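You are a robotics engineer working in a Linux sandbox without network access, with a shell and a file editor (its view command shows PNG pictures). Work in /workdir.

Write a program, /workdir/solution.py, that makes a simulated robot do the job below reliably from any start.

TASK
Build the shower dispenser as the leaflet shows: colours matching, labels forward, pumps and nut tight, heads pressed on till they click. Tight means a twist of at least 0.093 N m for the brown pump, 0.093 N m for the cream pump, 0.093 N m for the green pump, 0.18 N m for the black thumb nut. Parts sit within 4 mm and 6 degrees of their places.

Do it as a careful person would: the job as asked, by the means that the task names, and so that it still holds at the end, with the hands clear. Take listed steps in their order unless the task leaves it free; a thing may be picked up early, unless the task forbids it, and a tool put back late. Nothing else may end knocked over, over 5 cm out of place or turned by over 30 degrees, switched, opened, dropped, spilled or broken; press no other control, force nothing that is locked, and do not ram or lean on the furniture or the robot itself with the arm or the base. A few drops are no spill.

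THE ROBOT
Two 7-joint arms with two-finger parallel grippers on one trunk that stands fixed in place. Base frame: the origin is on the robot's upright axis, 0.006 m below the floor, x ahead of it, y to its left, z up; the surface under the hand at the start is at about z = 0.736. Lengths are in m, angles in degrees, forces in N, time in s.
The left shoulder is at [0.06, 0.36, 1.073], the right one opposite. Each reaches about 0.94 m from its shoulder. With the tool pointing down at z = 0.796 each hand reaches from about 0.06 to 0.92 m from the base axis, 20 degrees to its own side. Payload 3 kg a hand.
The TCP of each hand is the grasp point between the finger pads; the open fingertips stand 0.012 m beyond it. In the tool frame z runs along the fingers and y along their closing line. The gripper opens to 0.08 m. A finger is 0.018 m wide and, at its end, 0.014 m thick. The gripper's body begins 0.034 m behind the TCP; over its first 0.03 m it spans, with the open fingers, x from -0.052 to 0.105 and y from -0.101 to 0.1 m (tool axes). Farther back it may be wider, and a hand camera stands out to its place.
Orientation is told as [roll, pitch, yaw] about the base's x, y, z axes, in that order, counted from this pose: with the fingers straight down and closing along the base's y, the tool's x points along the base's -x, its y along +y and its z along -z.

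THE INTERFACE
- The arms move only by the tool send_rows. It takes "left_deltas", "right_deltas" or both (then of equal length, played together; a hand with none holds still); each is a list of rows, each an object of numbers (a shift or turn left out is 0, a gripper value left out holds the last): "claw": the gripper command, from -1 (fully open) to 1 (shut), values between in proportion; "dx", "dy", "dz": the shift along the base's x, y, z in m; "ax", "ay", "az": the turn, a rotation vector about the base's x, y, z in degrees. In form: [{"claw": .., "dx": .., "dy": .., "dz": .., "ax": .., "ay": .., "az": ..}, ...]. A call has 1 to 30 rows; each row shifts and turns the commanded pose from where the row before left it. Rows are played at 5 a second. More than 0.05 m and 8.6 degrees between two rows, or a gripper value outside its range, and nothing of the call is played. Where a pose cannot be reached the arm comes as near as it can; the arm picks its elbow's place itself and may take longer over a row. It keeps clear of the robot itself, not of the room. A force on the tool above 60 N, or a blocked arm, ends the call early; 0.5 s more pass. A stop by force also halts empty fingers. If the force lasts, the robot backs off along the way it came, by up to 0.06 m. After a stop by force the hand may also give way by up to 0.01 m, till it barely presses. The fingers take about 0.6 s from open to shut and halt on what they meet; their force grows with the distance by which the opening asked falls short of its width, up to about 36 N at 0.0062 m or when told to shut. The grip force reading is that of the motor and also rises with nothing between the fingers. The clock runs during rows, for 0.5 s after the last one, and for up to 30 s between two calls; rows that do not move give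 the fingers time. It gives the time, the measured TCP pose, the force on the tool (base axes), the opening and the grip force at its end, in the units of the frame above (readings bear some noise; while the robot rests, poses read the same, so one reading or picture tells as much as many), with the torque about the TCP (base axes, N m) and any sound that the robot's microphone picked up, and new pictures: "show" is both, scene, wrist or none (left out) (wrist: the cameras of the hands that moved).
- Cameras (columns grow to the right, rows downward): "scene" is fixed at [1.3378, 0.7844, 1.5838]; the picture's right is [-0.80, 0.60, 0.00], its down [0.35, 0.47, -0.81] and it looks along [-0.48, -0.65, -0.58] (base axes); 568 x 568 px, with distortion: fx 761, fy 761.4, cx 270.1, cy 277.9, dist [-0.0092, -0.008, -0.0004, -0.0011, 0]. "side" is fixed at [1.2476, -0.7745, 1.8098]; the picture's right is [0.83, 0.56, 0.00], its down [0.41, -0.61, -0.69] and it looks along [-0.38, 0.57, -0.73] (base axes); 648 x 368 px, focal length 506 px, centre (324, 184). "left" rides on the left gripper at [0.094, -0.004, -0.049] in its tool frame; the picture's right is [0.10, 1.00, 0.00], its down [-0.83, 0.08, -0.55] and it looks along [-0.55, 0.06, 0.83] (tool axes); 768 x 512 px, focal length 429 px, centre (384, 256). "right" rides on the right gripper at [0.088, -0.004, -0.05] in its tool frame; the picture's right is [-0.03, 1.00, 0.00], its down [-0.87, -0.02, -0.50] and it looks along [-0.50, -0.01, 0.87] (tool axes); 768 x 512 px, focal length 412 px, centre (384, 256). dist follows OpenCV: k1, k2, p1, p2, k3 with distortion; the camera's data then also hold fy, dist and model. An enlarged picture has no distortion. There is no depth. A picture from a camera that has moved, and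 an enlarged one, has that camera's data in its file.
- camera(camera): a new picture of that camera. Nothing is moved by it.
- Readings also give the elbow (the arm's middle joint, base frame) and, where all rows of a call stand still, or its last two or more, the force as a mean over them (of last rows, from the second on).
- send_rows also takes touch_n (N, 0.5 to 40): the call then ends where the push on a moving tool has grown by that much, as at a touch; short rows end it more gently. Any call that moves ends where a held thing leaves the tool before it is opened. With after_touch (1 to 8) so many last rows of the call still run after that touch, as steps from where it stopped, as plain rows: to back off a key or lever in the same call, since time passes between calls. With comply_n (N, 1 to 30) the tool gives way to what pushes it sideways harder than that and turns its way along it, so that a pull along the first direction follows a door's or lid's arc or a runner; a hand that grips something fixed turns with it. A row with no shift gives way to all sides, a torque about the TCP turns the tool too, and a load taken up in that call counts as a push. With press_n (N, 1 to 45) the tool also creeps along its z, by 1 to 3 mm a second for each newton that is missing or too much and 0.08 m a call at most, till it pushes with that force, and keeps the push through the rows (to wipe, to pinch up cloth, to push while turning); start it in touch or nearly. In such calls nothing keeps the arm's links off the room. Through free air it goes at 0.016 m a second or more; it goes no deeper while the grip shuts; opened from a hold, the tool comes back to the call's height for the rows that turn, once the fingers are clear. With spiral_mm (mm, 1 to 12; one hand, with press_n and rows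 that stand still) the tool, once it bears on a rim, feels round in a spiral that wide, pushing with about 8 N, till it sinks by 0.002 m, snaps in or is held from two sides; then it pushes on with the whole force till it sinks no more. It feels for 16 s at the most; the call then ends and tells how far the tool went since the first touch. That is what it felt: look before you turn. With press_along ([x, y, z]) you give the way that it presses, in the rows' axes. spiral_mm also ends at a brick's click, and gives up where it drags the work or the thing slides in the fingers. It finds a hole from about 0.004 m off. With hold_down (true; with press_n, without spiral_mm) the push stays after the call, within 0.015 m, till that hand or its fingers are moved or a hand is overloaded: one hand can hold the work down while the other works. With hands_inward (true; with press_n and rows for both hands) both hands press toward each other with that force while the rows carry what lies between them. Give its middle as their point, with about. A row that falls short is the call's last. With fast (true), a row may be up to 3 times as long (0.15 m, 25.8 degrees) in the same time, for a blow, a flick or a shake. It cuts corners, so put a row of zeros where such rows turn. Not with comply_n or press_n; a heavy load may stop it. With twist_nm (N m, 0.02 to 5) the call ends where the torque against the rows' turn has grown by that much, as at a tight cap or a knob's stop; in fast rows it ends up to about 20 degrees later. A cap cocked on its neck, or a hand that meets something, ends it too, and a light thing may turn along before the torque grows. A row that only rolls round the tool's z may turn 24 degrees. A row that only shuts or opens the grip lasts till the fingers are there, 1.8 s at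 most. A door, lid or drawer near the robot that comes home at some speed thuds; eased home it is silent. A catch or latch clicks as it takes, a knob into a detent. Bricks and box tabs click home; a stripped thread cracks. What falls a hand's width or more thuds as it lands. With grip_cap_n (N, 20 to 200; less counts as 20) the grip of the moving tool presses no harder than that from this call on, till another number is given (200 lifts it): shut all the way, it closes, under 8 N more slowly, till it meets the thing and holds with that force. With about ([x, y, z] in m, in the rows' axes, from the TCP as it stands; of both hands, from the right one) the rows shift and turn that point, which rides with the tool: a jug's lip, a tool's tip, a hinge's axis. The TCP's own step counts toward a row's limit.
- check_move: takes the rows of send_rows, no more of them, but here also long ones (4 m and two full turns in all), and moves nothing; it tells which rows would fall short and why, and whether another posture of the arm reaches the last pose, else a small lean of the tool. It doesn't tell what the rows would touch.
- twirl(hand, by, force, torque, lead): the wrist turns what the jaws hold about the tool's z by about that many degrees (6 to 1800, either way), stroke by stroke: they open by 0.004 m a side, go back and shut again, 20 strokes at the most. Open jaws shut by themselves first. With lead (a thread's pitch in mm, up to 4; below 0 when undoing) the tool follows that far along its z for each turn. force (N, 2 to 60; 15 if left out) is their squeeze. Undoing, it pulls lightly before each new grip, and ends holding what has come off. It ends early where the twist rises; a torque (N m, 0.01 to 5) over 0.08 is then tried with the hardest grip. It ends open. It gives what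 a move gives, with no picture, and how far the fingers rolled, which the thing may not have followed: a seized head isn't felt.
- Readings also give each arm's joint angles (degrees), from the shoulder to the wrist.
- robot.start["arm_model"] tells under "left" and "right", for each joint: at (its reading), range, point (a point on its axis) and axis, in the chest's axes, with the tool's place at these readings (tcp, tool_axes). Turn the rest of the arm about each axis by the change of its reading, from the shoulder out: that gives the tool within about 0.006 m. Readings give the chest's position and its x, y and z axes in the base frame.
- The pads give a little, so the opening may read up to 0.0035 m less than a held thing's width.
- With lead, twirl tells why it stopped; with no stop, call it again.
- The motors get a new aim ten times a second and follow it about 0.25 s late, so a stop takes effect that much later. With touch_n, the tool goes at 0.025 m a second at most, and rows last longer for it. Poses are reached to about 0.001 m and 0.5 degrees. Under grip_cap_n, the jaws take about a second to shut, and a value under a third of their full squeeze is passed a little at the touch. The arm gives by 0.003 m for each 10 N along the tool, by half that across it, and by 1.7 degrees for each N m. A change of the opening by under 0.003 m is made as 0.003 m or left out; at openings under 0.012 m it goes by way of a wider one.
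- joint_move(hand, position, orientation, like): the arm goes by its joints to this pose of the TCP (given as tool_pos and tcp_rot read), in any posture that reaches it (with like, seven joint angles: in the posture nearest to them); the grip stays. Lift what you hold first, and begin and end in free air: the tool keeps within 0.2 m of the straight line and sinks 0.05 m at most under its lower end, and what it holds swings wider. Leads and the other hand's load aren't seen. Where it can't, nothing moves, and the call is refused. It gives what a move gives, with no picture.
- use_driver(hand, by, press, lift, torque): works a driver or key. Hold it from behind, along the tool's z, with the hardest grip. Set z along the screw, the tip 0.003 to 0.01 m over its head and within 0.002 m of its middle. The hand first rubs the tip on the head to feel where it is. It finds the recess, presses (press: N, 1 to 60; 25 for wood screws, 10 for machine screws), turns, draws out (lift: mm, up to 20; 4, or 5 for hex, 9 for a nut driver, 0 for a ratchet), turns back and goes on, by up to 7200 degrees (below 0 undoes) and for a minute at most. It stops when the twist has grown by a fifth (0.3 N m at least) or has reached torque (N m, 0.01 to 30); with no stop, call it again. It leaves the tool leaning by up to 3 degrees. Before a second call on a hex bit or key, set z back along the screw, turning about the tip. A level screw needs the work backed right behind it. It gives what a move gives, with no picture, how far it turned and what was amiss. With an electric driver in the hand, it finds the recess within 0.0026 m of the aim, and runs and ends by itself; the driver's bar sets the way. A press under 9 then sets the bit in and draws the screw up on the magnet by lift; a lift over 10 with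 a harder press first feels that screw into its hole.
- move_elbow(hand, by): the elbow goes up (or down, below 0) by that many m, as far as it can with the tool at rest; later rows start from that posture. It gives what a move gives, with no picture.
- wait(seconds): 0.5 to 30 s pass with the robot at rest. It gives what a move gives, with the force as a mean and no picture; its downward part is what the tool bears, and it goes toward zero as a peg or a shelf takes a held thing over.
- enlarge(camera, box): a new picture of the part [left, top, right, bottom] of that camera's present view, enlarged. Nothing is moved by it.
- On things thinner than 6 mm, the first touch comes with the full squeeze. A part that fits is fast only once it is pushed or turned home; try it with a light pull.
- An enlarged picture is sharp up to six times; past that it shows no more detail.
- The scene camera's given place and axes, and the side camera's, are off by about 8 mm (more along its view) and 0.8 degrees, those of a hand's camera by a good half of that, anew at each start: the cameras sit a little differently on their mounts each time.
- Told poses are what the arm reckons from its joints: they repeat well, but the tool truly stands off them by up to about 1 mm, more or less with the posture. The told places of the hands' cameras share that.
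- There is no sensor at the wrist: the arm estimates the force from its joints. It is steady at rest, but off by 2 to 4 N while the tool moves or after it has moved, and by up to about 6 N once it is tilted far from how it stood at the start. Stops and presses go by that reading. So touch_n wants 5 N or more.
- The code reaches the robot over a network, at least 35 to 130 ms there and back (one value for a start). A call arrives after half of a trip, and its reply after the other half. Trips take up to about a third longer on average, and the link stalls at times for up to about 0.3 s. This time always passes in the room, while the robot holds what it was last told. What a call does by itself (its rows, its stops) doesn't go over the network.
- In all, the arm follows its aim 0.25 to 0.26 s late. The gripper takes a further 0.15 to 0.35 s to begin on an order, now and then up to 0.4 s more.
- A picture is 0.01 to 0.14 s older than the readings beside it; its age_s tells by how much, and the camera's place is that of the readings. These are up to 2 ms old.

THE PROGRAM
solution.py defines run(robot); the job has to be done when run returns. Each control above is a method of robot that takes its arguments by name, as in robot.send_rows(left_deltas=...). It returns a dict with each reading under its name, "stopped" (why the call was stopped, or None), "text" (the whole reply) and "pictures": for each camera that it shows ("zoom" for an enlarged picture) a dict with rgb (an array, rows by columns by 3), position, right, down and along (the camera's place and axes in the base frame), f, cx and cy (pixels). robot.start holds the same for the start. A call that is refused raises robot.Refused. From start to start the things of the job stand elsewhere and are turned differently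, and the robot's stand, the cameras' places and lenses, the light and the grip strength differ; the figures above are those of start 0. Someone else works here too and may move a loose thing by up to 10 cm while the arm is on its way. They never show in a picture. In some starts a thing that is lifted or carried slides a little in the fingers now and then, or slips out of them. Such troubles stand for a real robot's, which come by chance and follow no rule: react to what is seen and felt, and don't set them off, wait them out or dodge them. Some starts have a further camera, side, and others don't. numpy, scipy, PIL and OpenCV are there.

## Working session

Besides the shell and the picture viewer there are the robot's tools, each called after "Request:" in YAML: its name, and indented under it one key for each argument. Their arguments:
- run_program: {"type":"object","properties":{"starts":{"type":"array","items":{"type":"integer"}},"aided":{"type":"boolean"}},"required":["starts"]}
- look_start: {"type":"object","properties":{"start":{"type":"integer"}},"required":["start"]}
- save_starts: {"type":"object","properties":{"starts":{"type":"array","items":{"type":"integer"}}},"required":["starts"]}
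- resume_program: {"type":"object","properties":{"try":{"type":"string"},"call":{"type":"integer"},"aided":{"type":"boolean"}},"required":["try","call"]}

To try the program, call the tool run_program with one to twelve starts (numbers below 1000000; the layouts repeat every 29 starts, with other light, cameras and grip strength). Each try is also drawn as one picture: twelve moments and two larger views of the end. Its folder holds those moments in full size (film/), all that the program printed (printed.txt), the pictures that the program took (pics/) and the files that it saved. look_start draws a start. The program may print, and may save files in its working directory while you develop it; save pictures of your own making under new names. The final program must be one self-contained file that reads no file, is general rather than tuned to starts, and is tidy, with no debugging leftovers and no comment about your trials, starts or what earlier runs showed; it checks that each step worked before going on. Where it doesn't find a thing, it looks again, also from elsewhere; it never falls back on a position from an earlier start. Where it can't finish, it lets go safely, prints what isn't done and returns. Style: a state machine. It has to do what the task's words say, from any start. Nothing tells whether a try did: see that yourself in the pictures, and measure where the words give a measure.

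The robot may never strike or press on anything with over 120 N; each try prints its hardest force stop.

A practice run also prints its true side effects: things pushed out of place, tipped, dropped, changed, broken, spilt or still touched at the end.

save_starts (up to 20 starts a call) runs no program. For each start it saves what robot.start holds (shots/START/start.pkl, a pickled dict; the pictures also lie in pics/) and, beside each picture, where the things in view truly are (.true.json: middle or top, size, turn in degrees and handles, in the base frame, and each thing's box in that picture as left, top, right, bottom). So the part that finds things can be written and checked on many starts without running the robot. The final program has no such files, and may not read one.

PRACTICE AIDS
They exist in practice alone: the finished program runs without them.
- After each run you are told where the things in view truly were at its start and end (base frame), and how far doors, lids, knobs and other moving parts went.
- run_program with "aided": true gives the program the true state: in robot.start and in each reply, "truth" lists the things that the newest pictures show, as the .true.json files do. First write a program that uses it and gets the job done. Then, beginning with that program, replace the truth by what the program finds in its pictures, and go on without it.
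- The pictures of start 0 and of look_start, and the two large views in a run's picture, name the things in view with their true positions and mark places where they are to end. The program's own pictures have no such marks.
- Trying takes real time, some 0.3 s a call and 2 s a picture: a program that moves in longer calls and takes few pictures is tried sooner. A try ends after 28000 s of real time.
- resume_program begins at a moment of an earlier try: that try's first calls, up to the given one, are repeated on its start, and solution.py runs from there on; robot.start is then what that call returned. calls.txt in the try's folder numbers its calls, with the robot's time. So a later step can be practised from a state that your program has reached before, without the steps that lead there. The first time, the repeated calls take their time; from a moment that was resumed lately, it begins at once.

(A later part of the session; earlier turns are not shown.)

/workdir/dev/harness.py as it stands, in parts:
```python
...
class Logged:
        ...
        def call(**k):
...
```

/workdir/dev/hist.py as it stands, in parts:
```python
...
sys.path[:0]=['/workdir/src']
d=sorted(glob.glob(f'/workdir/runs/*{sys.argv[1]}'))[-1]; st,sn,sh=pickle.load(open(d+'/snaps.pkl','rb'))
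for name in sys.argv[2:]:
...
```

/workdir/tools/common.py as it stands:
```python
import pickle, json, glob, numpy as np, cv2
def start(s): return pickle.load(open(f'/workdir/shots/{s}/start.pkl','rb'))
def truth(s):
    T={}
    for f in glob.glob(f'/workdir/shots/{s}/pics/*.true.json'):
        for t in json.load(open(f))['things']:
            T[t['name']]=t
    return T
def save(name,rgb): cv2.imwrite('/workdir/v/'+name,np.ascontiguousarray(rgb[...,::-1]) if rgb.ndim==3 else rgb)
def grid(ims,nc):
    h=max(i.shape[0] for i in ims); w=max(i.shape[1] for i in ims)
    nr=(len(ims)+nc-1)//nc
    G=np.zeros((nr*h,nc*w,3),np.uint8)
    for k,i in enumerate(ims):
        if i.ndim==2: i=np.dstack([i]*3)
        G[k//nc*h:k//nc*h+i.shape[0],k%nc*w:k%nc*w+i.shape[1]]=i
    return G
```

View /workdir/runs/046_start1031/film.png

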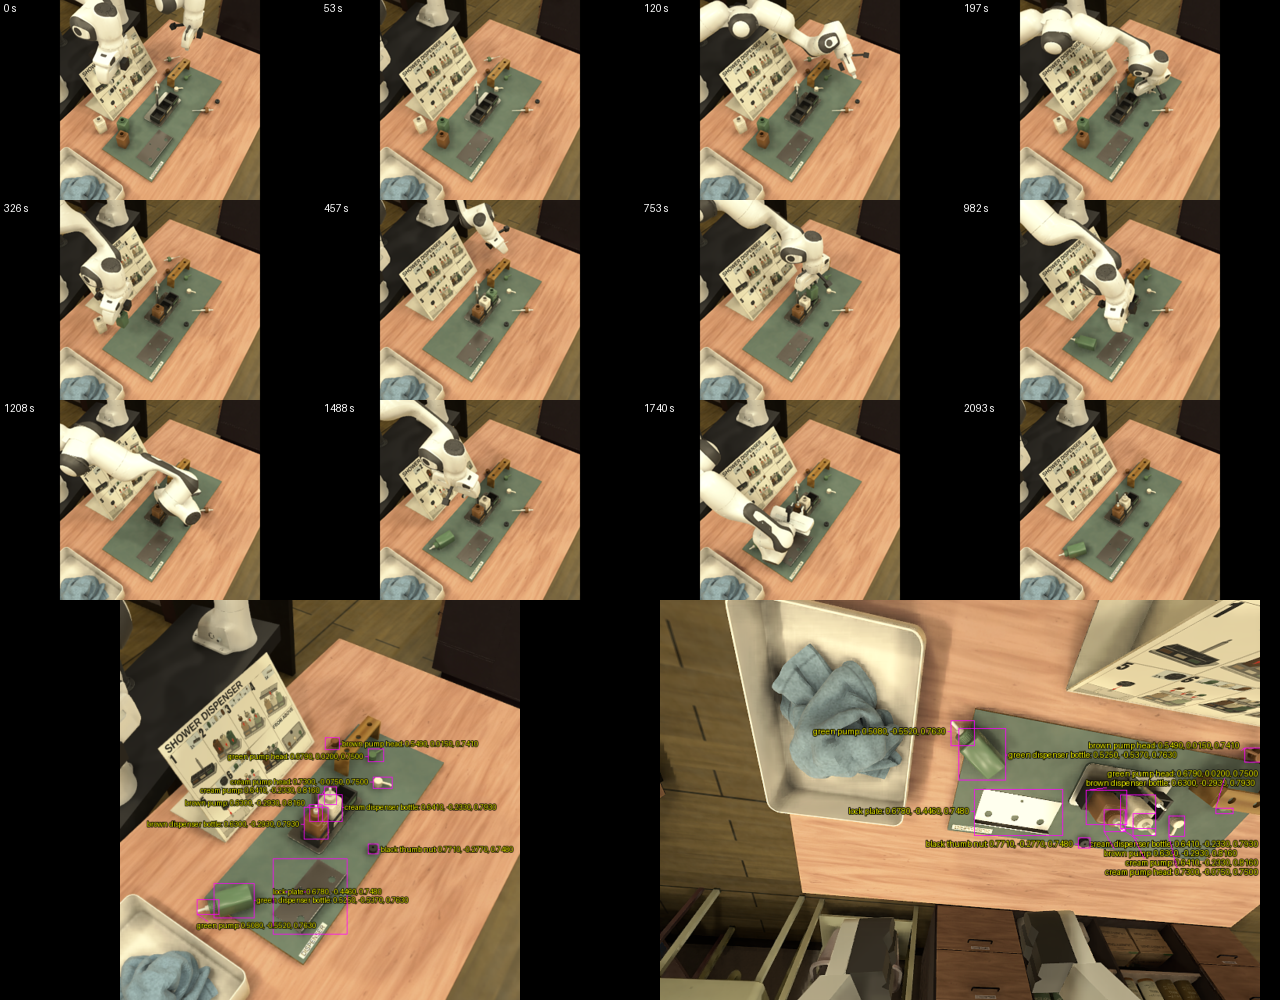

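```bash
cd /workdir; ls runs/046_start1031/pics | wc -l; ls runs/046_start1031/pics | head -150 | grep png | tr '\n' ' '; cat dev/rp.py; cat dev/dj.py
```

```text
402
000_left.png 000_right.png 000_scene.png 000_side.png 010_left.png 013_left.png 017_left.png 019_left.png 024_right.png 026_right.png 030_right.png 032_right.png 038_left.png 042_left.png 048_right.png 050_right.png 056_right.png 058_right.png 065_right.png 071_right.png 084_right.png 091_right.png 093_right.png 096_right.png 098_right.png 1016_right.png 1020_right.png 1025_right.png 1032_right.png 1034_right.png 1036_right.png 1039_right.png 1042_right.png 1045_right.png 1047_right.png 1049_right.png 104_right.png 1051_right.png 1054_right.png 1056_right.png 1058_right.png 1060_right.png 1062_right.png 1064_right.png 1066_right.png 1068_right.png 1070_right.png 1074_right.png 1077_right.png 1080_right.png 1083_right.png 1086_right.png 1091_left.png 1093_left.png 1096_left.png 1098_left.png 1103_right.png 1105_right.png 1107_right.png 110_right.png 1110_right.png 1114_right.png 1116_right.png 1118_right.png 1121_right.png 1125_left.png 1128_left.png 1132_right.png 1134_right.png 1136_right.png 1138_right.png 113_right.png 1141_right.png 1143_right.png 1145_right.png """offline replay of a dev run's snapshots and pictures"""
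import sys,pickle,glob,time; sys.path[:0]=['/workdir/src','/workdir/tools']
import numpy; numpy.set_printoptions(suppress=True,legacy='1.25',linewidth=200)
from g_job import *
from common import grid
TN={'bottle':'dispenser bottle','pump':'pump','head':'pump head'}
def tname(p): return {'plate':'lock plate','nut':'black thumb nut'}.get(p.kind) or f'{p.colour} {TN[p.kind]}'
class Run:
    def __init__(s,name):
        s.dir=sorted(glob.glob(f'/workdir/runs/*{name}'))[-1]; s.start,s.snaps,s.shots=pickle.load(open(s.dir+'/snaps.pkl','rb')); s.Refused=KeyError
        s.files=sorted((f for f in glob.glob(s.dir+'/pics/*.png') if not f.split('/')[-1].startswith('000_')),key=lambda f:int(f.split('/')[-1].split('_')[0])); s.j=None
    def job(s,k):
        d=s.snaps[k][1]
        if s.j is None:
            s.j=j=Job(s); S=j.scene; S.furnish(Body(None,d['fix']),d['unit']/MM)
            S.leaflet,S.basket,*_=[Body(Shape([c/MM for c in so],spacing=8,grain=5),p) for so,p in d['furn']]+[None]
        j=s.j; S=j.scene; S.fixture.pose,S.holder.pose,S.table,S.order,S.mishaps=d['fix'],d['holder'],d['table'],d['order'],list(d['mishaps'])
        for key,p in S.parts.items(): p.__dict__.update(d['parts'][key])
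        for h,e in zip(j.hands,d['hands']):
            h.mount.__dict__.update(e['mount']); h.illusion=e.get('illusion'); h.pose,h.aim,h.posture,h.width,h.hold=(e[a] for a in('pose','aim','posture','width','hold')); h.grip=e['grip'] and Grips(**e['grip']); h.load=e['load'] and S.parts[e['load']]
        j.part=d['part'] and S.parts[d['part']]
        return j
    def views(s,k):
        j=s.job(max(k,1)); out=[]
        for f,sh in zip(s.files,s.shots):
            if sh['k']==k:
                T=sh['told']; h=j.hands[HANDS.index(sh['hand'])]
                v=View(dict(rgb=cv2.imread(f)[...,::-1],f=sh['f'],cx=384,cy=256,right=T[:3,0],down=T[:3,1],along=T[:3,2],position=T[:3,3]),h.mount,sh['tool'],sh['width']); v.truth=sh['truth']; v.hand=h
                out.append(j.scene.balance(v))
        return out
def draw(view,bodies,others=None,k=1,col=(255,0,255),img=None):
    img=cv2.resize(view.rgb,None,fx=k,fy=k,interpolation=cv2.INTER_CUBIC) if img is None else img
    for b in bodies:
        if b.pose is None: continue
        t=Trace(b,view,[o for o in (bodies if others is None else others) if o.pose is not None],3000)
        for p in (view.project(apply(b.pose,b.shape.points[t.index]))[0]+0.5)*k-0.5: cv2.circle(img,tuple(np.round(p*8).astype(int).tolist()),6,col,-1,cv2.LINE_AA,3)
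    return img
def crop(img,view,point,half,k=1):
    c=np.clip(view.project(point)[0],half,view.size-half).astype(int)*k; return img[c[1]-half*k:c[1]+half*k,c[0]-half*k:c[0]+half*k]
def show(imgs,n=2,W=1150):
    g=grid([np.ascontiguousarray(i[...,::-1]) for i in imgs],n); k=min(1,W/g.shape[1]); cv2.imwrite('/workdir/v/a.png',cv2.resize(g,None,fx=k,fy=k,interpolation=cv2.INTER_AREA))
def err(p,v): t=v.truth[tname(p)]; return ((p.middle-t['centre'])/MM).round(1),round(wrap(heading(p.pose[:3,0])-t['yaw']),1),tilt(p.pose).round(1),t.get('tilt')
def D(a,b): return (difference(a,b)*([1e3]*3+[57.3]*3)).round(1)
if __name__=='__main__':
    R=Run(sys.argv[1]); out=[]
    for k in map(int,sys.argv[2:]):
        vs=R.views(k); j=R.job(min(k+1,len(R.snaps)-1))
        for v in vs:
            if v.hand.load: v.hand.load.pose=v.tool@v.hand.hold
            out.append(draw(v,j.scene.bodies()))
    show(out)
"""dev only: appended after the built program; logs states, true errors, overlays and light snapshots"""
import sys; sys.path[:0]=['/workdir/dev']
from harness import Logged,overlay
import pickle,time,traceback,os
TN={'bottle':'dispenser bottle','pump':'pump','head':'pump head'}
def tname(p): return {'plate':'lock plate','nut':'black thumb nut'}.get(p.kind) or f'{p.colour} {TN[p.kind]}'
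def terr(job,p):
    t=job.robot.truth.get(tname(p))
    if p.pose is None: return 'LOST'+(str(t['centre']) if t else '')
    s='tilt %.1f'%tilt(p.pose)
    if t: s+='/%s err %s yaw %.1f'%(t.get('tilt'),((p.middle-t['centre'])/MM).round(1),wrap(heading(p.pose[:3,0])-t['yaw']))
    m=job.scene.misfit(p)
    return s+(' misfit %.1f %.1f %.1f %.1f'%m if m[0]<15 else '')
def snap(job):
    S=job.scene
    if S.fixture is None: return None
    return dict(n=job.robot.n,unit=S.unit,fix=S.fixture.pose,holder=S.holder.pose,table=S.table,order=S.order,mishaps=list(S.mishaps),furn=[(b.shape.solids,b.pose) for b in S.furniture[2:]],
      parts={k:{a:v for a,v in p.__dict__.items() if a!='shape'} for k,p in S.parts.items()},part=job.part and (job.part.kind,job.part.colour),
      hands=[dict(pose=h.pose,aim=h.aim,posture=h.posture,width=h.width,hold=h.hold,illusion=h.illusion,grip=h.grip and h.grip.__dict__,mount=dict(h.mount.__dict__),load=h.load and (h.load.kind,h.load.colour)) for h in job.hands])
STATES=[n for n,f in Job.__dict__.items() if callable(f) and n not in('run','__init__')]
def wrapstate(name):
    f=getattr(Job,name)
    def g(self,*a):
        if a: return f(self,*a)
        self.robot.state=name; t0=time.process_time(); self.snaps.append((name,snap(self)))
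        print(f"[{len(self.snaps)-1}] {name.upper()} {self.part.name if self.part else ''} t={self.robot.clock:.0f}")
        if sum(n=='recover' for n,_ in self.snaps)>int(open('/workdir/LIMIT').read()): raise KeyboardInterrupt
        if self.robot.clock>3600: raise KeyboardInterrupt
        if os.path.exists('/workdir/SURVEY') and name=='choose': pickle.dump((self.start0,self.snaps,self.shots),open('snaps.pkl','wb')); raise KeyboardInterrupt
        try: return f(self)
        except (Trouble,self.robot.Refused): raise
        except Exception: print('Trouble: BUG',traceback.format_exc()); raise
        finally:
            p,m,S=self.part,self.move,self.scene; o=[]
            if name=='survey' and S.fixture: o=[f'\n      {q.name} {terr(self,q)} {q.faced}' for q in S.parts.values()]+[[q.name for q in self.to_shift],S.unit,len(S.furniture)]
            if name in('plan','contrive') and m: o=[m.purpose,m.hand.name,'lean %.0f w %.1f cost %.1f'%(m.grip.leans,m.grip.widths/MM,m.cost),(m.grip.poses[:3,3]/S.unit).round(0),'SWIVEL'*bool(m.entry is not None and apart(m.entry,m.grip.poses,MM,3)>1)] if m.grip else [m.purpose,m.hand.name,(m.way_out[-1]/MM).round()]
            if name in('inspect','approach','gauge','aim','search'): o=[terr(self,p),p.faced]
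            if name in('insert','press','screw','push') and p.pose is not None: o=['misfit %.1f %.1f %.1f %.1f'%S.misfit(p),p.fastened]
            if name=='judge': o=['DONE' if p.done else '']
            t=self.robot.truth.get('dispenser holder')
            if name in('aim','inspect') and t: o+=['holder err',((S.holder.middle-t['centre'])/MM).round(1),round(wrap(heading(S.holder.pose[:3,0])-t['yaw']),1)]
            if name=='aim' and m.purpose=='seat': o+=['mate',((m.goal-S.seat(p))[:2,3]/MM).round(1)]
            if name in('gauge','aim') and m.hand.load: o+=['hold',(difference(inverse(m.grip.poses),m.hand.hold)*([1e3]*3+[57.3]*3)).round(1)]
            if o or time.process_time()-t0>3: print('    =',*o,'cpu %.0f'%(time.process_time()-t0))
            pickle.dump((self.start0,self.snaps,self.shots),open('snaps.pkl','wb'))
    g.__name__=name; setattr(Job,name,g)
for n in STATES: wrapstate(n)
_pic=Hand.picture
def picture(self):
    v=_pic(self); job=self.robot.job; flush(job); job.last=(v,f'{self.robot.n:04d}_{self.robot.state}')
    job.shots.append(dict(n=self.robot.n,k=len(job.snaps)-1,hand=self.name,told=v.told,f=v.f,tool=v.tool,width=v.width,truth=dict(self.robot.truth)))
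    return v
def flush(job): pass
Hand.picture=picture
def run(robot):
    real=sys.stdout; sys.stdout=open('log.txt','w',buffering=1); t0=time.time()
    r=Logged(robot)
    if os.path.exists('/workdir/RESUME'): r.start=pickle.load(open(f"/workdir/runs/{open('/workdir/RESUME').read().split()[0]}/snaps.pkl",'rb'))[0]
    job=r.job=Job(r); job.snaps,job.shots=[],[]
    job.start0={k:v for k,v in r.start.items() if k!='pictures'}; job.start0['pictures']={n:{**p,'rgb':p['rgb'][:1,:1]} for n,p in r.start['pictures'].items()}
    first=job.survey
    if os.path.exists('/workdir/RESUME'):
        name,k,st=open('/workdir/RESUME').read().split(); start,snaps,shots=pickle.load(open(f'/workdir/runs/{name}/snaps.pkl','rb')); d=snaps[int(k)][1]
        r.start=start; job=r.job=Job(r); job.snaps,job.shots,job.start0=[('survey',None)],[],start; S=job.scene; S.furnish(Body(None,d['fix']),d['unit']/MM)
        S.leaflet,S.basket,*_=[Body(Shape([c/MM for c in so],spacing=8,grain=5),p) for so,p in d['furn']]+[None]
        S.fixture.pose,S.holder.pose,S.table,S.order,S.mishaps=d['fix'],d['holder'],d['table'],d['order'],list(d['mishaps'])
        for key,p in S.parts.items(): p.__dict__.update(d['parts'][key])
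        for h,e in zip(job.hands,d['hands']):
            h.mount.__dict__.update(e['mount']); h.illusion=e.get('illusion'); h.pose,h.aim,h.posture,h.width,h.hold=(e[a] for a in('pose','aim','posture','width','hold')); h.grip=e['grip'] and Grips(**e['grip']); h.load=e['load'] and S.parts[e['load']]; h.haven=None
        job.part=d['part'] and S.parts[d['part']]; first=getattr(job,st)
        if os.path.exists('/workdir/RESUME.py'): exec(open('/workdir/RESUME.py').read(),globals(),dict(job=job))
    try: job.run(first)
    except KeyboardInterrupt: print('STOPPED')
    except Exception: traceback.print_exc(file=sys.stdout)
    print('END t=%.0f real %.0f'%(r.clock,time.time()-t0)); sys.stdout=real
    L=open('log.txt').read().splitlines(); print(*[l[:110] for l in L if l.startswith('Trouble')][:6],*L[-2:],sep='\n')
```

```bash
cd /workdir; python - <<'EOF'
import re
L=[l.split() for l in open('/workdir/runs/046_start1031/calls.txt')]
o=''
for l in L[200:700]:
    c={'send_rows':'r','joint_move':'j','camera':'C','twirl':'T','wait':'w','enlarge':'E','check_move':'k'}.get(l[3],'?')
    o+= f' C{l[0]}({float(l[1]):.0f}) ' if c=='C' else c
print(o)
EOF
grep -v "s send_rows$\|s joint_move$\|s camera$" runs/046_start1031/calls.txt | head
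```

```text
jjjjjj C207(392) rrrrj C213(405) jj C216(412) j C218(421) jj C221(428) rjjjjjjr C230(444) rrrr C235(452) jjjjjjjjjjjjjjjjjjjjjjjj C260(480) jj C263(483) jj C266(485) rrrrrrrrrrrrrrrrrrrrrr C289(515) jjj C293(519) jj C296(523) jj C299(525) rrrrjjr C307(543) rTrrrrrrrrrrrj C322(630) j C324(634) rjjjjjjr C333(656) rrrr C338(665) j C340(669) rrrrrrrrrrrrrrrrrrrrrr C363(699) jj C366(704) rrrrrrrrrrrrrrrrrrrrrrrrrrrrrrrrrrrrrrrrrrrrrrrrrrrrrrrrrr C425(768) jjj C429(775) rrrrrrrrrrrrrrrrrrrrrrrrrrrrrrrrrrrrrrrrrrrrrrrrrrrrrrrrrr C488(830) jjj C492(837) rrrrrrrrrrrrrrrrrrrrrrrrrrrrrrrrrrrrrrrrrrrrrrrrrrrrrrrrrr C551(893) jjjjjjjjjjjjjjjjjjjjjj C574(921) rrr C578(929) rrrjjjjj C587(954) jj C590(960) j C592(963) j C594(966) j C596(970) j C598(973) j C600(977) j C602(982) j C604(987) jj C607(992) jj C610(997) jj C613(1004) j C615(1008) jj C618(1014) jj C621(1022) jj C624(1027) j C626(1030) j C628(1035) jjjjjr C635(1059) rrrr C640(1067) jjjjjjjjjjjjjjjjjjjjjjjjjjjjjj C671(1101) jj C674(1103) jj C677(1105) rrrrrrrrrrrrrrrrrrrrrr C700(1132) 
309 612.3 s twirl
1162 1813.2 s twirl
1281 2059.3 s twirl
```

```bash
cd /workdir; cat > dev/pp.py <<'EOF'
import sys,glob,cv2,numpy as np
sys.path[:0]=['/workdir/tools']
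from common import grid
d=sorted(glob.glob(f'/workdir/runs/*{sys.argv[1]}'))[-1]; ims=[]
for n in sys.argv[2:]:
    im=cv2.imread(glob.glob(f'{d}/pics/{int(n):03d}_*.png')[0]); cv2.putText(im,n,(5,30),0,1,(0,0,255),2); ims.append(im)
g=grid(ims,3 if len(ims)>4 else 2); k=min(1,1500/g.shape[1]); cv2.imwrite('/workdir/v/a.png',cv2.resize(g,None,fx=k,fy=k,interpolation=cv2.INTER_AREA))
EOF
python dev/pp.py 046_start1031 333 338 340 363 366 425 429 551 574
```

```text
Traceback (most recent call last):
  File "/workdir/dev/pp.py", line 6, in <module>
    im=cv2.imread(glob.glob(f'{d}/pics/{int(n):03d}_*.png')[0]); cv2.putText(im,n,(5,30),0,1,(0,0,255),2); ims.append(im)
                  ~~~~~~~~~~~~~~~~~~~~~~~~~~~~~~~~~~~~~~~~~^^^
IndexError: list index out of range
```

View /workdir/v/a.png

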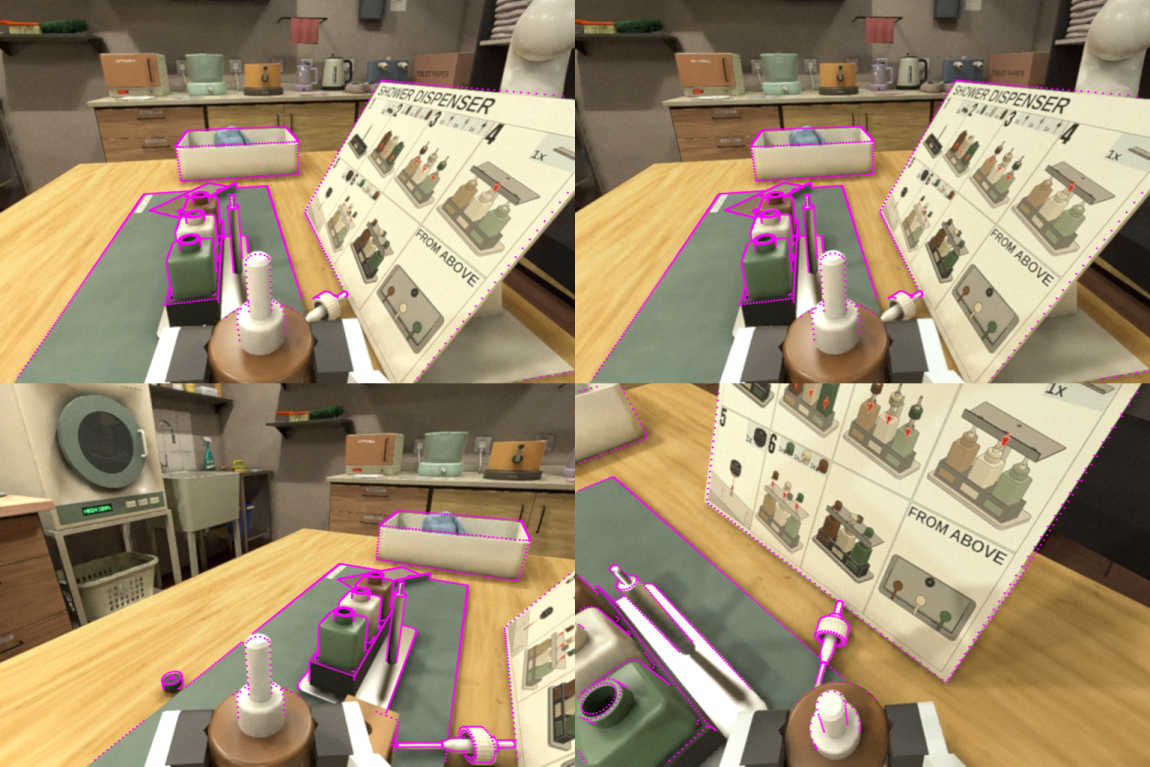

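```bash
cd /workdir; cat > dev/pp.py <<'EOF'
# pp.py RUN call...: the pictures of these camera calls -> v/a.png
import sys,glob,cv2,numpy as np
sys.path[:0]=['/workdir/tools']
from common import grid
d=sorted(glob.glob(f'/workdir/runs/*{sys.argv[1]}'))[-1]; ims=[]
files=sorted((f for f in glob.glob(d+'/pics/*.png') if not f.split('/')[-1].startswith('000_')),key=lambda f:int(f.split('/')[-1].split('_')[0]))
calls=[l.split()[0] for l in open(d+'/calls.txt') if l.split()[3]=='camera']
for n in sys.argv[2:]:
    im=cv2.imread(files[calls.index(n)]); cv2.putText(im,n,(5,30),0,1,(0,0,255),2); ims.append(im)
g=grid(ims,3 if len(ims)>4 else 2); k=min(1,1500/g.shape[1]); cv2.imwrite('/workdir/v/a.png',cv2.resize(g,None,fx=k,fy=k,interpolation=cv2.INTER_AREA))
EOF
python dev/pp.py 046_start1031 333 338 340 363 366 425 429 551 574
```

```text
(no output)
```

View /workdir/v/a.png

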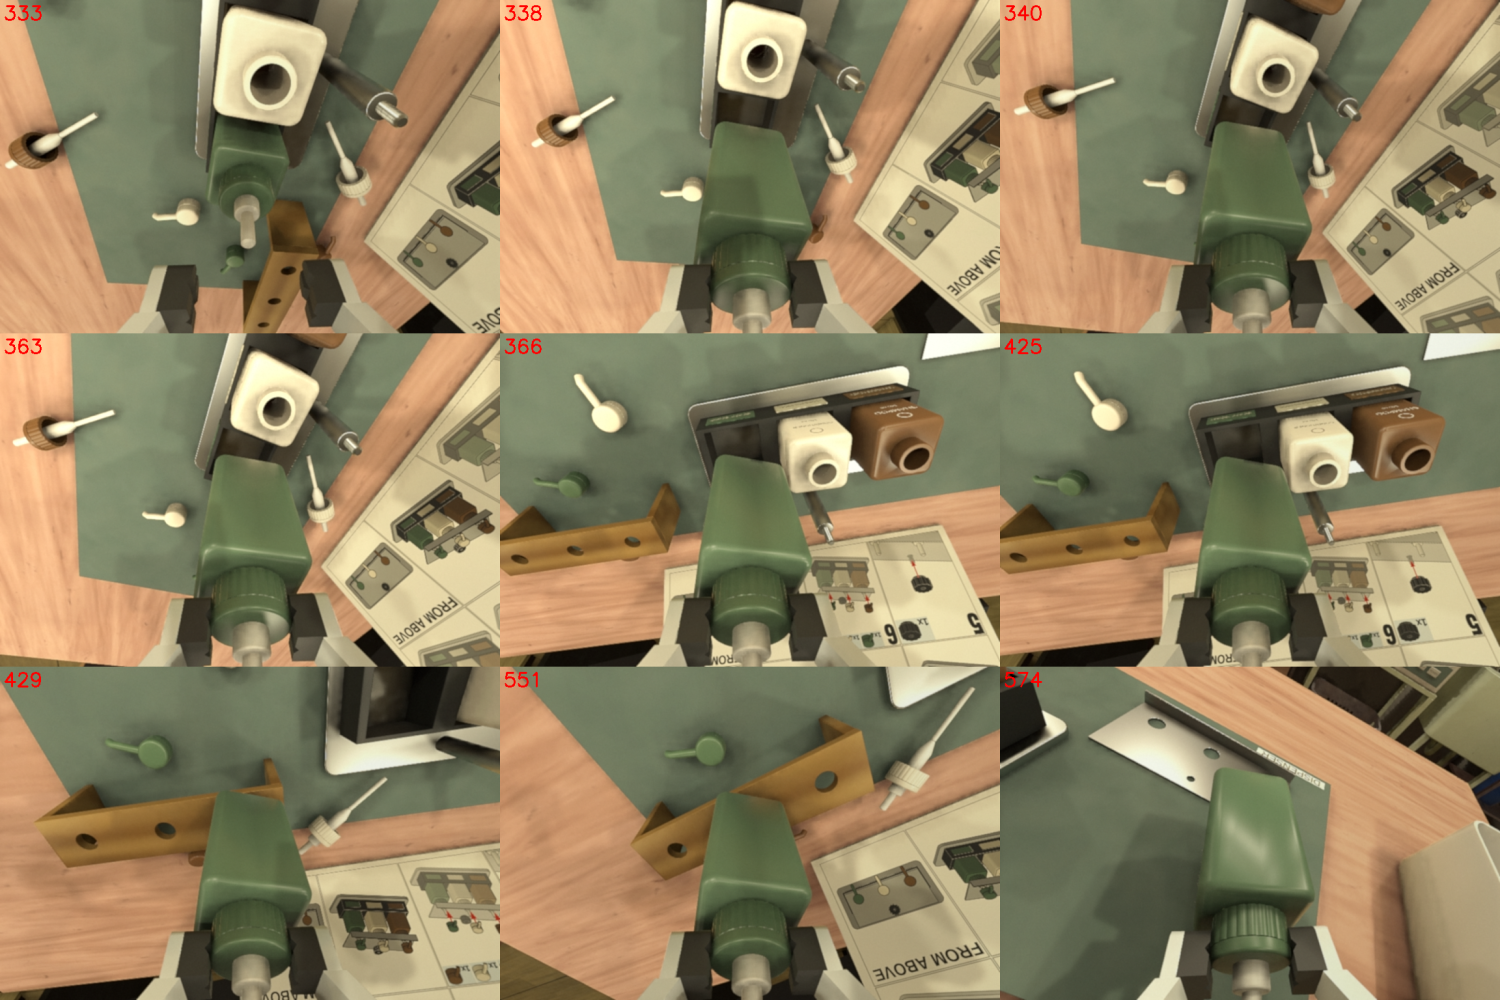

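```bash
cd /workdir; python dev/pp.py 046_start1031 299 307 322 324; sed -n 305,326p runs/046_start1031/calls.txt | tr '\n' ';'; sed -n 1,330p src/d_scene.py
```

```text
305 541.5 s joint_move;306 542.9 s send_rows;307 543.0 s camera;308 545.6 s send_rows;309 612.3 s twirl;310 613.0 s send_rows;311 614.9 s send_rows;312 615.9 s send_rows;313 618.9 s send_rows;314 620.3 s send_rows;315 621.6 s send_rows;316 622.6 s send_rows;317 623.6 s send_rows;318 624.8 s send_rows;319 625.8 s send_rows;320 628.4 s send_rows;321 630.4 s joint_move;322 630.5 s camera;323 633.6 s joint_move;324 633.6 s camera;325 644.6 s send_rows;326 646.1 s joint_move;from c_vision import *
# ---------------------------------------------------------------- the scene

class Obstacles:
    """Points to keep clear of, above a ground whose height is given by a function."""

    FAR = 0.025

    def __init__(self, points, ground=lambda points: -1):
        self.points, self.ground = points, ground
        self.tree = cKDTree(points, balanced_tree=False, compact_nodes=False)

    def close_by(self):
        """The same obstacles, quicker to ask since gaps are told only up to a few millimetres."""
        other = copy.copy(self)
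        other.FAR = 6 * MM
        return other

    def gaps(self, centres, radii):
        """The least gap that each group of balls leaves."""
        distance = self.tree.query(centres, distance_upper_bound=np.max(radii) + self.FAR, eps=0.02)[0]
        return (np.minimum(distance, centres[..., 2] - self.ground(centres)) - radii).min(-1, initial=self.FAR)


class Part(Body):
    """A loose part of the kit. Its pose is None while it is not known where it is."""

    def __init__(self, kind, colour, shape):
        super().__init__(shape)
        self.kind, self.colour, self.name = kind, colour, f"{colour} {kind}"
        self.round, self.faced = kind in ("pump", "nut"), kind != "bottle"
        self.handled = self.fastened = self.done = self.sought = False
        self.tries, self.last_seen, self.hope = 0, None, None
        self.clarity = 0.45 if self.name == "green head" else 0.62
        self.core = (shape.solids[0].min(0) + shape.solids[0].max(0)) / 2

    @property
    def centre(self):
        return apply(self.pose, self.core)

    def lose(self):
        self.last_seen, self.pose = self.centre, None

    def lies(self):
        """The orientations in which the part can rest, as poses that put its core at the origin."""
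        side = turn(X, 90)
        ways = {"bottle": [(np.eye(4), 90, 10), (side, 360, 10), (turn(X, 55), 360, 15)],
                "pump": [(side, 360, 6), (turn(X, 79), 360, 6), (np.eye(4), 1, 1)],
                "plate": [(np.eye(4), 360, 4), (turn(X, 171), 360, 4)],
                "nut": [(np.eye(4), 1, 1), (side, 180, 20)],
                "head": [(way, 360, 15) for way in [*turn(X, [0, -25, 25, 180]), *side @ turn(Z, [-76, 76])]]}
        turns = [turn(Z, np.arange(0, span, step)) @ way for way, span, step in ways[self.kind]]
        return np.concatenate(turns) @ shift(-self.core)


class Scene:
    """What is known about the things on the table."""

    def __init__(self):
        self.fixture = self.holder = self.leaflet = self.basket = None
        self.parts, self.order = {}, COLOURS
        self.random, self.mishaps, self.eased = np.random.default_rng(0), [], []

    @property
    def furniture(self):
        return [body for body in (self.fixture, self.holder, self.leaflet, self.basket) if body]

    def furnish(self, fixture, scale):
        self.fixture = Body(Shape(*bench_pieces(), scale, spacing=4, grain=3), fixture.pose)
        self.holder = Body(Shape(*holder_pieces(), scale, spacing=3, grain=3), fixture.pose)
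        self.unit = scale * MM
        self.table = fixture.pose @ shift(-Z * BOARD_DEPTH * self.unit)
        for kind, make in PART_SHAPES.items():
            shape = make(scale)
            for colour in {"plate": ["steel"], "nut": ["black"]}.get(kind, COLOURS):
                self.parts[kind, colour] = Part(kind, colour, shape)

    def at(self, millimetres):
        """Points of the fixture."""
        return apply(self.fixture.pose, np.asarray(millimetres) * self.unit)

    def seat(self, part):
        """The pose of a part in the finished dispenser."""
        if part.kind in ("plate", "nut"):
            point = {"plate": [0, POCKETS[1, 1], POST[2]], "nut": POST + Z * PLATE}[part.kind]
        else:
            point = POCKETS[self.order.index(part.colour)] + Z * SEAT_HEIGHTS[part.kind]
        return self.holder.pose @ shift(np.array(point) * self.unit)

    def misfit(self, part):
        """By how many millimetres a part is beside its seat and above it, and by how many degrees tilted and turned."""
        local = inverse(self.seat(part)) @ part.pose
        point = (POST[1] - POCKETS[1, 1]) * Y * (part.kind == "plate")
        offset = apply(local, point * self.unit) / self.unit - point
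        return norm(offset[:2]), offset[2], tilt(local), 0 if part.round else abs(heading(local[:3, 0]))

    def bodies(self, without=()):
        bodies = *self.furniture, *self.parts.values()
        return [body for body in bodies if body.pose is not None and body not in without]

    def loose(self):
        return [part for part in self.parts.values() if part.pose is not None and not part.done]

    def supposing(self, places):
        """A copy of the scene in which some parts have these other places, or none."""
        other = copy.copy(self)
        other.parts = {key: copy.copy(part) if part in places else part for key, part in self.parts.items()}
        for part, place in places.items():
            other.parts[part.kind, part.colour].pose = place
        return other

    def holds(self, point):
        """Whether a point lies over the holder or a hole of the rack."""
        over_holder = (np.abs(apply(inverse(self.holder.pose), point)[:2]) < np.array([95, 45]) * self.unit).all()
        return over_holder or norm(self.at(RACK_HOLES) - point).min() < 0.015

    def dread(self, tools):
        """A cost for tool poses like those at which something has gone wrong; infinite if that happened twice."""
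        count = sum(np.exp(-apart(tools, mishap, 0.03, 25) ** 2) for mishap in self.mishaps if tools.size)
        return np.where(count > 1.4, np.inf, 1.2 * count)

    def ground(self, points, overhang=0):
        """The height of the board, for points up to so many millimetres beyond its edge, or else of the table."""
        if self.fixture is None:
            return TABLE_HEIGHT + 0.29
        x, y = np.moveaxis((points - self.fixture.pose[:3, 3]) @ self.fixture.pose[:3, :2] / self.unit, -1, 0)
        inside = (np.abs(x) < BOARD_X[1] + overhang) & (y > BOARD_Y[0] - overhang) & (y < BOARD_Y[1] + overhang)
        return np.where(inside, self.fixture.pose[2, 3], self.table[2, 3])

    def obstacles(self, without=()):
        skins = [apply(body.pose, body.shape.skin) for body in self.bodies(without)]
        return Obstacles(np.vstack(skins + [np.zeros((1, 3))]), self.ground)

    def clearance(self, points, without=(), most=0.015):
        """The least gap from each group of points to the bodies; below zero where it sinks into one."""
        return np.min([body.clearances(points, most).min(-1) for body in self.bodies(without)], axis=0)

    def balance(self, view):
        if self.fixture is None:
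            return view
        board = self.at(box(np.linspace(*BOARD_X, 90), np.linspace(*BOARD_Y, 36), [2]))
        wood = self.at(box(np.linspace(-400, 400, 60), (-260, -230, -200, -185, 125, 140, 155), [2 - BOARD_DEPTH]))
        view.balance(*(spots[view.sees(spots, self.bodies())] for spots in (board, wood)))
        return view

    # -- finding parts

    def tint(self, colour, points, views, others, doubt=0.1):
        """How surely each point shows this colour in all views that see it."""
        total = count = 0
        for view in views:
            seen = view.sees(points, others)
            total, count = total + seen * np.sqrt(view.shows(colour, points)), count + seen
        return (total / (count + doubt)) ** 2

    def seeds(self, part, views, near, radius):
        """Places where the part may rest, since its colour stands out just above them; the likeliest first."""
        size, height = {"bottle": (0.02, 0.024), "plate": (0.04, 0.004)}.get(part.kind, (0.01, 0.012))
        step, others = size / 2.5, self.bodies([part])
        span = np.arange(-radius, radius, step)
        cells = box(span, span, [0]) + near
        cells[:, 2] = self.ground(cells, 45 * (part.kind == "plate"))
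        tint = np.zeros(len(cells))
        local = np.abs(apply(inverse(self.table), cells)[:, :2]) / [0.42, 0.26]
        remoteness = np.clip(local.max(1), 1, None)
        close = (local < [1.6, 1.35]).all(1)
        tint[close] = self.tint(part.colour, cells[close] + height * Z, views, others, 1.0)
        tint = tint.reshape(len(span), -1)
        blob = ndimage.gaussian_filter(tint, 1.3) - 0.9 * ndimage.gaussian_filter(tint, 5)
        peaks = np.flatnonzero((blob == ndimage.maximum_filter(blob, 7)) & (blob > 0.025))
        seeds = list(cells[peaks[np.argsort(-blob.ravel()[peaks] / remoteness[peaks] ** 3)]])
        perches = list(self.at(RACK_HOLES + Z * TUBE_END)) * (part.kind == "pump")
        if part.handled:
            tops = thinned(self.obstacles([part, self.leaflet, self.basket]).points, 0.006)
            tops = tops[(tops[:, 2] > self.ground(tops) + 0.01) & (norm((tops - near)[:, :2]) < radius)]
            tint = self.tint(part.colour, tops + height * Z, views, others, 1.0)
            perches += list(thinned(tops[np.argsort(-tint)[:min(30, (tint > 0.15).sum())]], 0.03)[:3])
        return seeds[:1] + perches + seeds[1:24]

    def lift(self, part):
        """How far the part is above the ground."""
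        corners = apply(part.pose, part.shape.corners)
        return np.percentile(corners[:, 2] - self.ground(corners), 3)

    def sunk(self, part, place, depth):
        """Whether a part at this place would be that deep in the furniture or in what is already built."""
        if part.kind == "bottle" and self.holds(place[:3, 3]):
            return False
        return self.clearance(apply(place, part.shape.solids[0]), [part] + self.loose()) < -depth

    def credit(self, part, views):
        """How well the views bear out the part's outline and colour at its pose."""
        if self.lift(part) < -5 * MM or self.sunk(part, part.pose, 4.5 * MM):
            return 0
        others, solid = self.bodies([part]), part.shape.solids[0]
        inner = apply(part.pose, part.core + 0.6 * (solid - part.core)[::len(solid) // 40 + 1])
        sights = np.array([view.sees(inner, others) for view in views])
        seen, lone = sights.any(0), sights.any(1).sum() < min(2, len(views))
        tint = self.tint(part.colour, inner[seen], views, others).mean() if seen.any() else 0
        return agreement(part, views, others) * min(1 - 0.25 * lone, 0.4 + 1.5 * tint, 0.6 + seen.mean())

    def bore_shows(self, head, views):
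        """Whether the upper end of a head is dark in its middle, as its underside is."""
        end = (HEAD + 0.5 if tilt(head.pose) < 90 else -0.5)
        points = apply(head.pose, np.vstack([ring(1, end, sides=8), ring(7, end, sides=8)]) * self.unit)
        lights = [view.hues(points)[0] for view in views if view.sees(points, self.bodies(), 0).all()]
        return sum(np.median(light[8:]) - light[:8].mean() - 0.2 for light in lights) > 0

    def seems_flipped(self, part, views):
        """Whether a head or the nut, whose outlines hardly tell it, lies the other way up than supposed."""
        upward = part.pose[2, 2]
        if part.kind == "head" and abs(upward) > 0.7:
            return self.bore_shows(part, views) == (upward > 0)
        return part.kind == "nut" and abs(upward) > 0.95 and 2.8 * MM < -upward * self.lift(part) < 7 * MM

    def refine(self, part, guess, views):
        """Fits the part from a close guess. Gives its credit and its pose."""
        part.pose, others = guess, self.bodies([part])
        fit(part, views, (4, 2.5, 1.5), others)
        if self.seems_flipped(part, views):
            part.pose = part.pose @ about(part.core, turn(Y, 180))
            fit(part, views, (4, 2.5, 1.5), others)
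        return self.credit(part, views), part.pose

    def nozzle_guesses(self, head, views):
        """A head's pose, turned round its axis in the few ways in which the views best bear out its nozzle."""
        poses = head.pose @ turn(Z, np.arange(0, 360, 3))
        scores = likeness(head.shape, poses, box(*[(-MM, 0, MM)] * 3), views, self.bodies([head]), 1.2 * MM).max(1)
        peaks = np.flatnonzero(scores == ndimage.maximum_filter(scores, 5, mode="wrap"))
        return poses[peaks[np.argsort(-scores[peaks])[:4]]]

    def settle(self, part, guess, views):
        """Like refine(), from a rough guess."""
        for blur in (4 * MM, 3 * MM):
            spins = self.random.normal(size=(60, 3)) * 2.2 * blur / part.shape.radius * (np.arange(60) > 0)[:, None]
            poses = about(apply(guess, part.core), pose(Rotation.from_rotvec(spins).as_matrix())) @ guess
            guess = likeliest(part.shape, poses, box(*[np.arange(-2, 3) * 0.7 * blur] * 3), views,
                              self.bodies([part]), blur)
        return self.refine(part, guess, views)

    def guesses(self, part, seed, views):
        """The three best poses for a part that rests near the seed, each with its score."""
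        lies, found = part.lies(), []
        blur, count = {"bottle": (4.5 * MM, 7), "plate": (5 * MM, 14)}.get(part.kind, (3 * MM, 4))
        moves = box(*[np.arange(-count, count + 1) * blur] * 2, [0])
        poses = shift(seed - np.outer(apply(lies, part.shape.corners)[..., 2].min(1), Z)) @ lies
        scores = likeness(part.shape, poses, moves, views, self.bodies([part]), blur)
        for _ in range(3):
            which, move = np.unravel_index(scores.argmax(), scores.shape)
            found.append((scores[which, move], shift(moves[move]) @ poses[which]))
            scores[norm(difference(poses, poses[which])[:, 3:]) < 0.7] = 0
        return [(score, place) for score, place in found if not self.sunk(part, place, 0.01)]

    def find(self, part, views):
        """Seeks a part: round where it should be, or else all over the table. Tells whether it was found."""
        before, found = part.pose, [(0.7 * part.clarity, None)]
        seeds = self.seeds(part, views, *((self.fixture.middle, 0.65) if before is None else (part.centre, 0.15)))
        if before is not None:
            credit, place = self.refine(part, before, views)
            found.append((credit + 0.04, place))
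        if part.handled and found[-1][0] < part.clarity:
            found += [self.refine(part, shift(rise * MM * Z) @ self.seat(part), views) for rise in (0, 5, 10)]
        for first in range(0, len(seeds), 4):
            guesses = [guess for seed in seeds[first:first + 4] for guess in self.guesses(part, seed, views)]
            guesses.sort(key=lambda guess: -guess[0])
            found += [self.settle(part, guess, views) for score, guess in guesses[:4]
                      if score > max(0.8 * guesses[0][0], 0.2)]
            if max(credit for credit, _ in found) > part.clarity:
                break
        part.pose = max(found, key=lambda item: item[0])[1]
        if part.kind == "head" and part.pose is not None:
            found = [self.refine(part, guess, views) for guess in (part.pose, *self.nozzle_guesses(part, views))]
            part.pose = max(found, key=lambda item: item[0])[1]
        if before is not None:
            part.last_seen = apply(before, part.core)
        if part.kind == "bottle":
            self.keep_face(part, before)
        if part.pose is not None and part.kind != "pump" and abs(self.lift(part)) < 3 * MM \
                and np.radians(tilt(part.pose)) * part.shape.radius < 3 * MM:
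            part.pose = about(part.centre, swing(part.pose[:3, 2], Z)) @ part.pose
            part.pose = shift(-Z * self.lift(part)) @ part.pose
        return part.pose is not None

    def follow(self, body, views, riders=()):
        """The step by which a body that slides on the table, with its riders, has moved from where it should be."""
        def tried(start, reaches, freedom, doubt):
            body.move(difference(before, start), riders)
            fit(body, views, reaches, others, freedom, riders=riders)
            found = agreement(body, views, others) - doubt, body.pose
            body.move(difference(body.pose, before), riders)
            return found

        others, before = self.bodies([body]), body.pose
        places = [(max(agreement(body, views, others), 0.4), before), tried(before, (4, 2.5, 1.5), NUDGED, 0)]
        if places[-1][0] < 0.55 and any(view.sees(apply(before, body.shape.points)).mean() > 0.3 for view in views):
            places.append(tried(before, (25, 15, 8, 4, 2), LEVEL, 0.15))
            if places[-1][0] < 0.55 and body is self.holder:
                places.append(tried(self.scan(body, views, self.bodies([body, *riders])), (10, 6, 4, 2), LEVEL, 0.15))
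        return difference(before, max(places, key=lambda item: item[0])[1])

    @staticmethod
    def scan(body, views, others):
        """A rough pose for a body that has been moved by up to a hand's width."""
        turns, found = about(body.middle, turn(Z, np.arange(-40, 41, 5))) @ body.pose, []
        moves = box(*[np.arange(-3, 4) * 6 * MM] * 2, [0])
        for offset in box(*[np.arange(-2, 3) * 42 * MM] * 2, [0]):
            scores = likeness(body.shape, shift(offset) @ turns, moves, views, others, 4 * MM)
            which, move = np.unravel_index(scores.argmax(), scores.shape)
            found.append((scores.max(), shift(offset + moves[move]) @ turns[which]))
        return max(found, key=lambda item: item[0])[1]

    def riders(self, body):
        """What stands on a piece of furniture and goes along when that slides."""
        built = [part for part in self.parts.values() if part.done]
        if body is not self.fixture:
            return built if body is self.holder else []
        lying = [part for part in self.loose() if self.lift(part) < 0.01]
        return [self.holder] + built + [part for part in lying if self.ground(part.centre) > self.table[2, 3]]

    def track(self, views):
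        """Follows the board and the holder, which slide when they are pushed."""
        self.fixture.move(self.follow(self.fixture, views), self.riders(self.fixture))
        self.holder.move(self.follow(self.holder, views, self.riders(self.holder)), self.riders(self.holder))

    def opening(self, part):
        """A point just over the neck, stem or stud that takes a part."""
        if part.kind in ("plate", "nut"):
            return apply(self.holder.pose, np.r_[POST[:2], STUD_TOP + 2] * self.unit)
        height = MOUTH if part.kind == "pump" else SEAT_HEIGHTS["pump"] + STEM_TOP
        return apply(self.seat(self.parts["bottle", part.colour]), (height + 3) * Z * self.unit)
```

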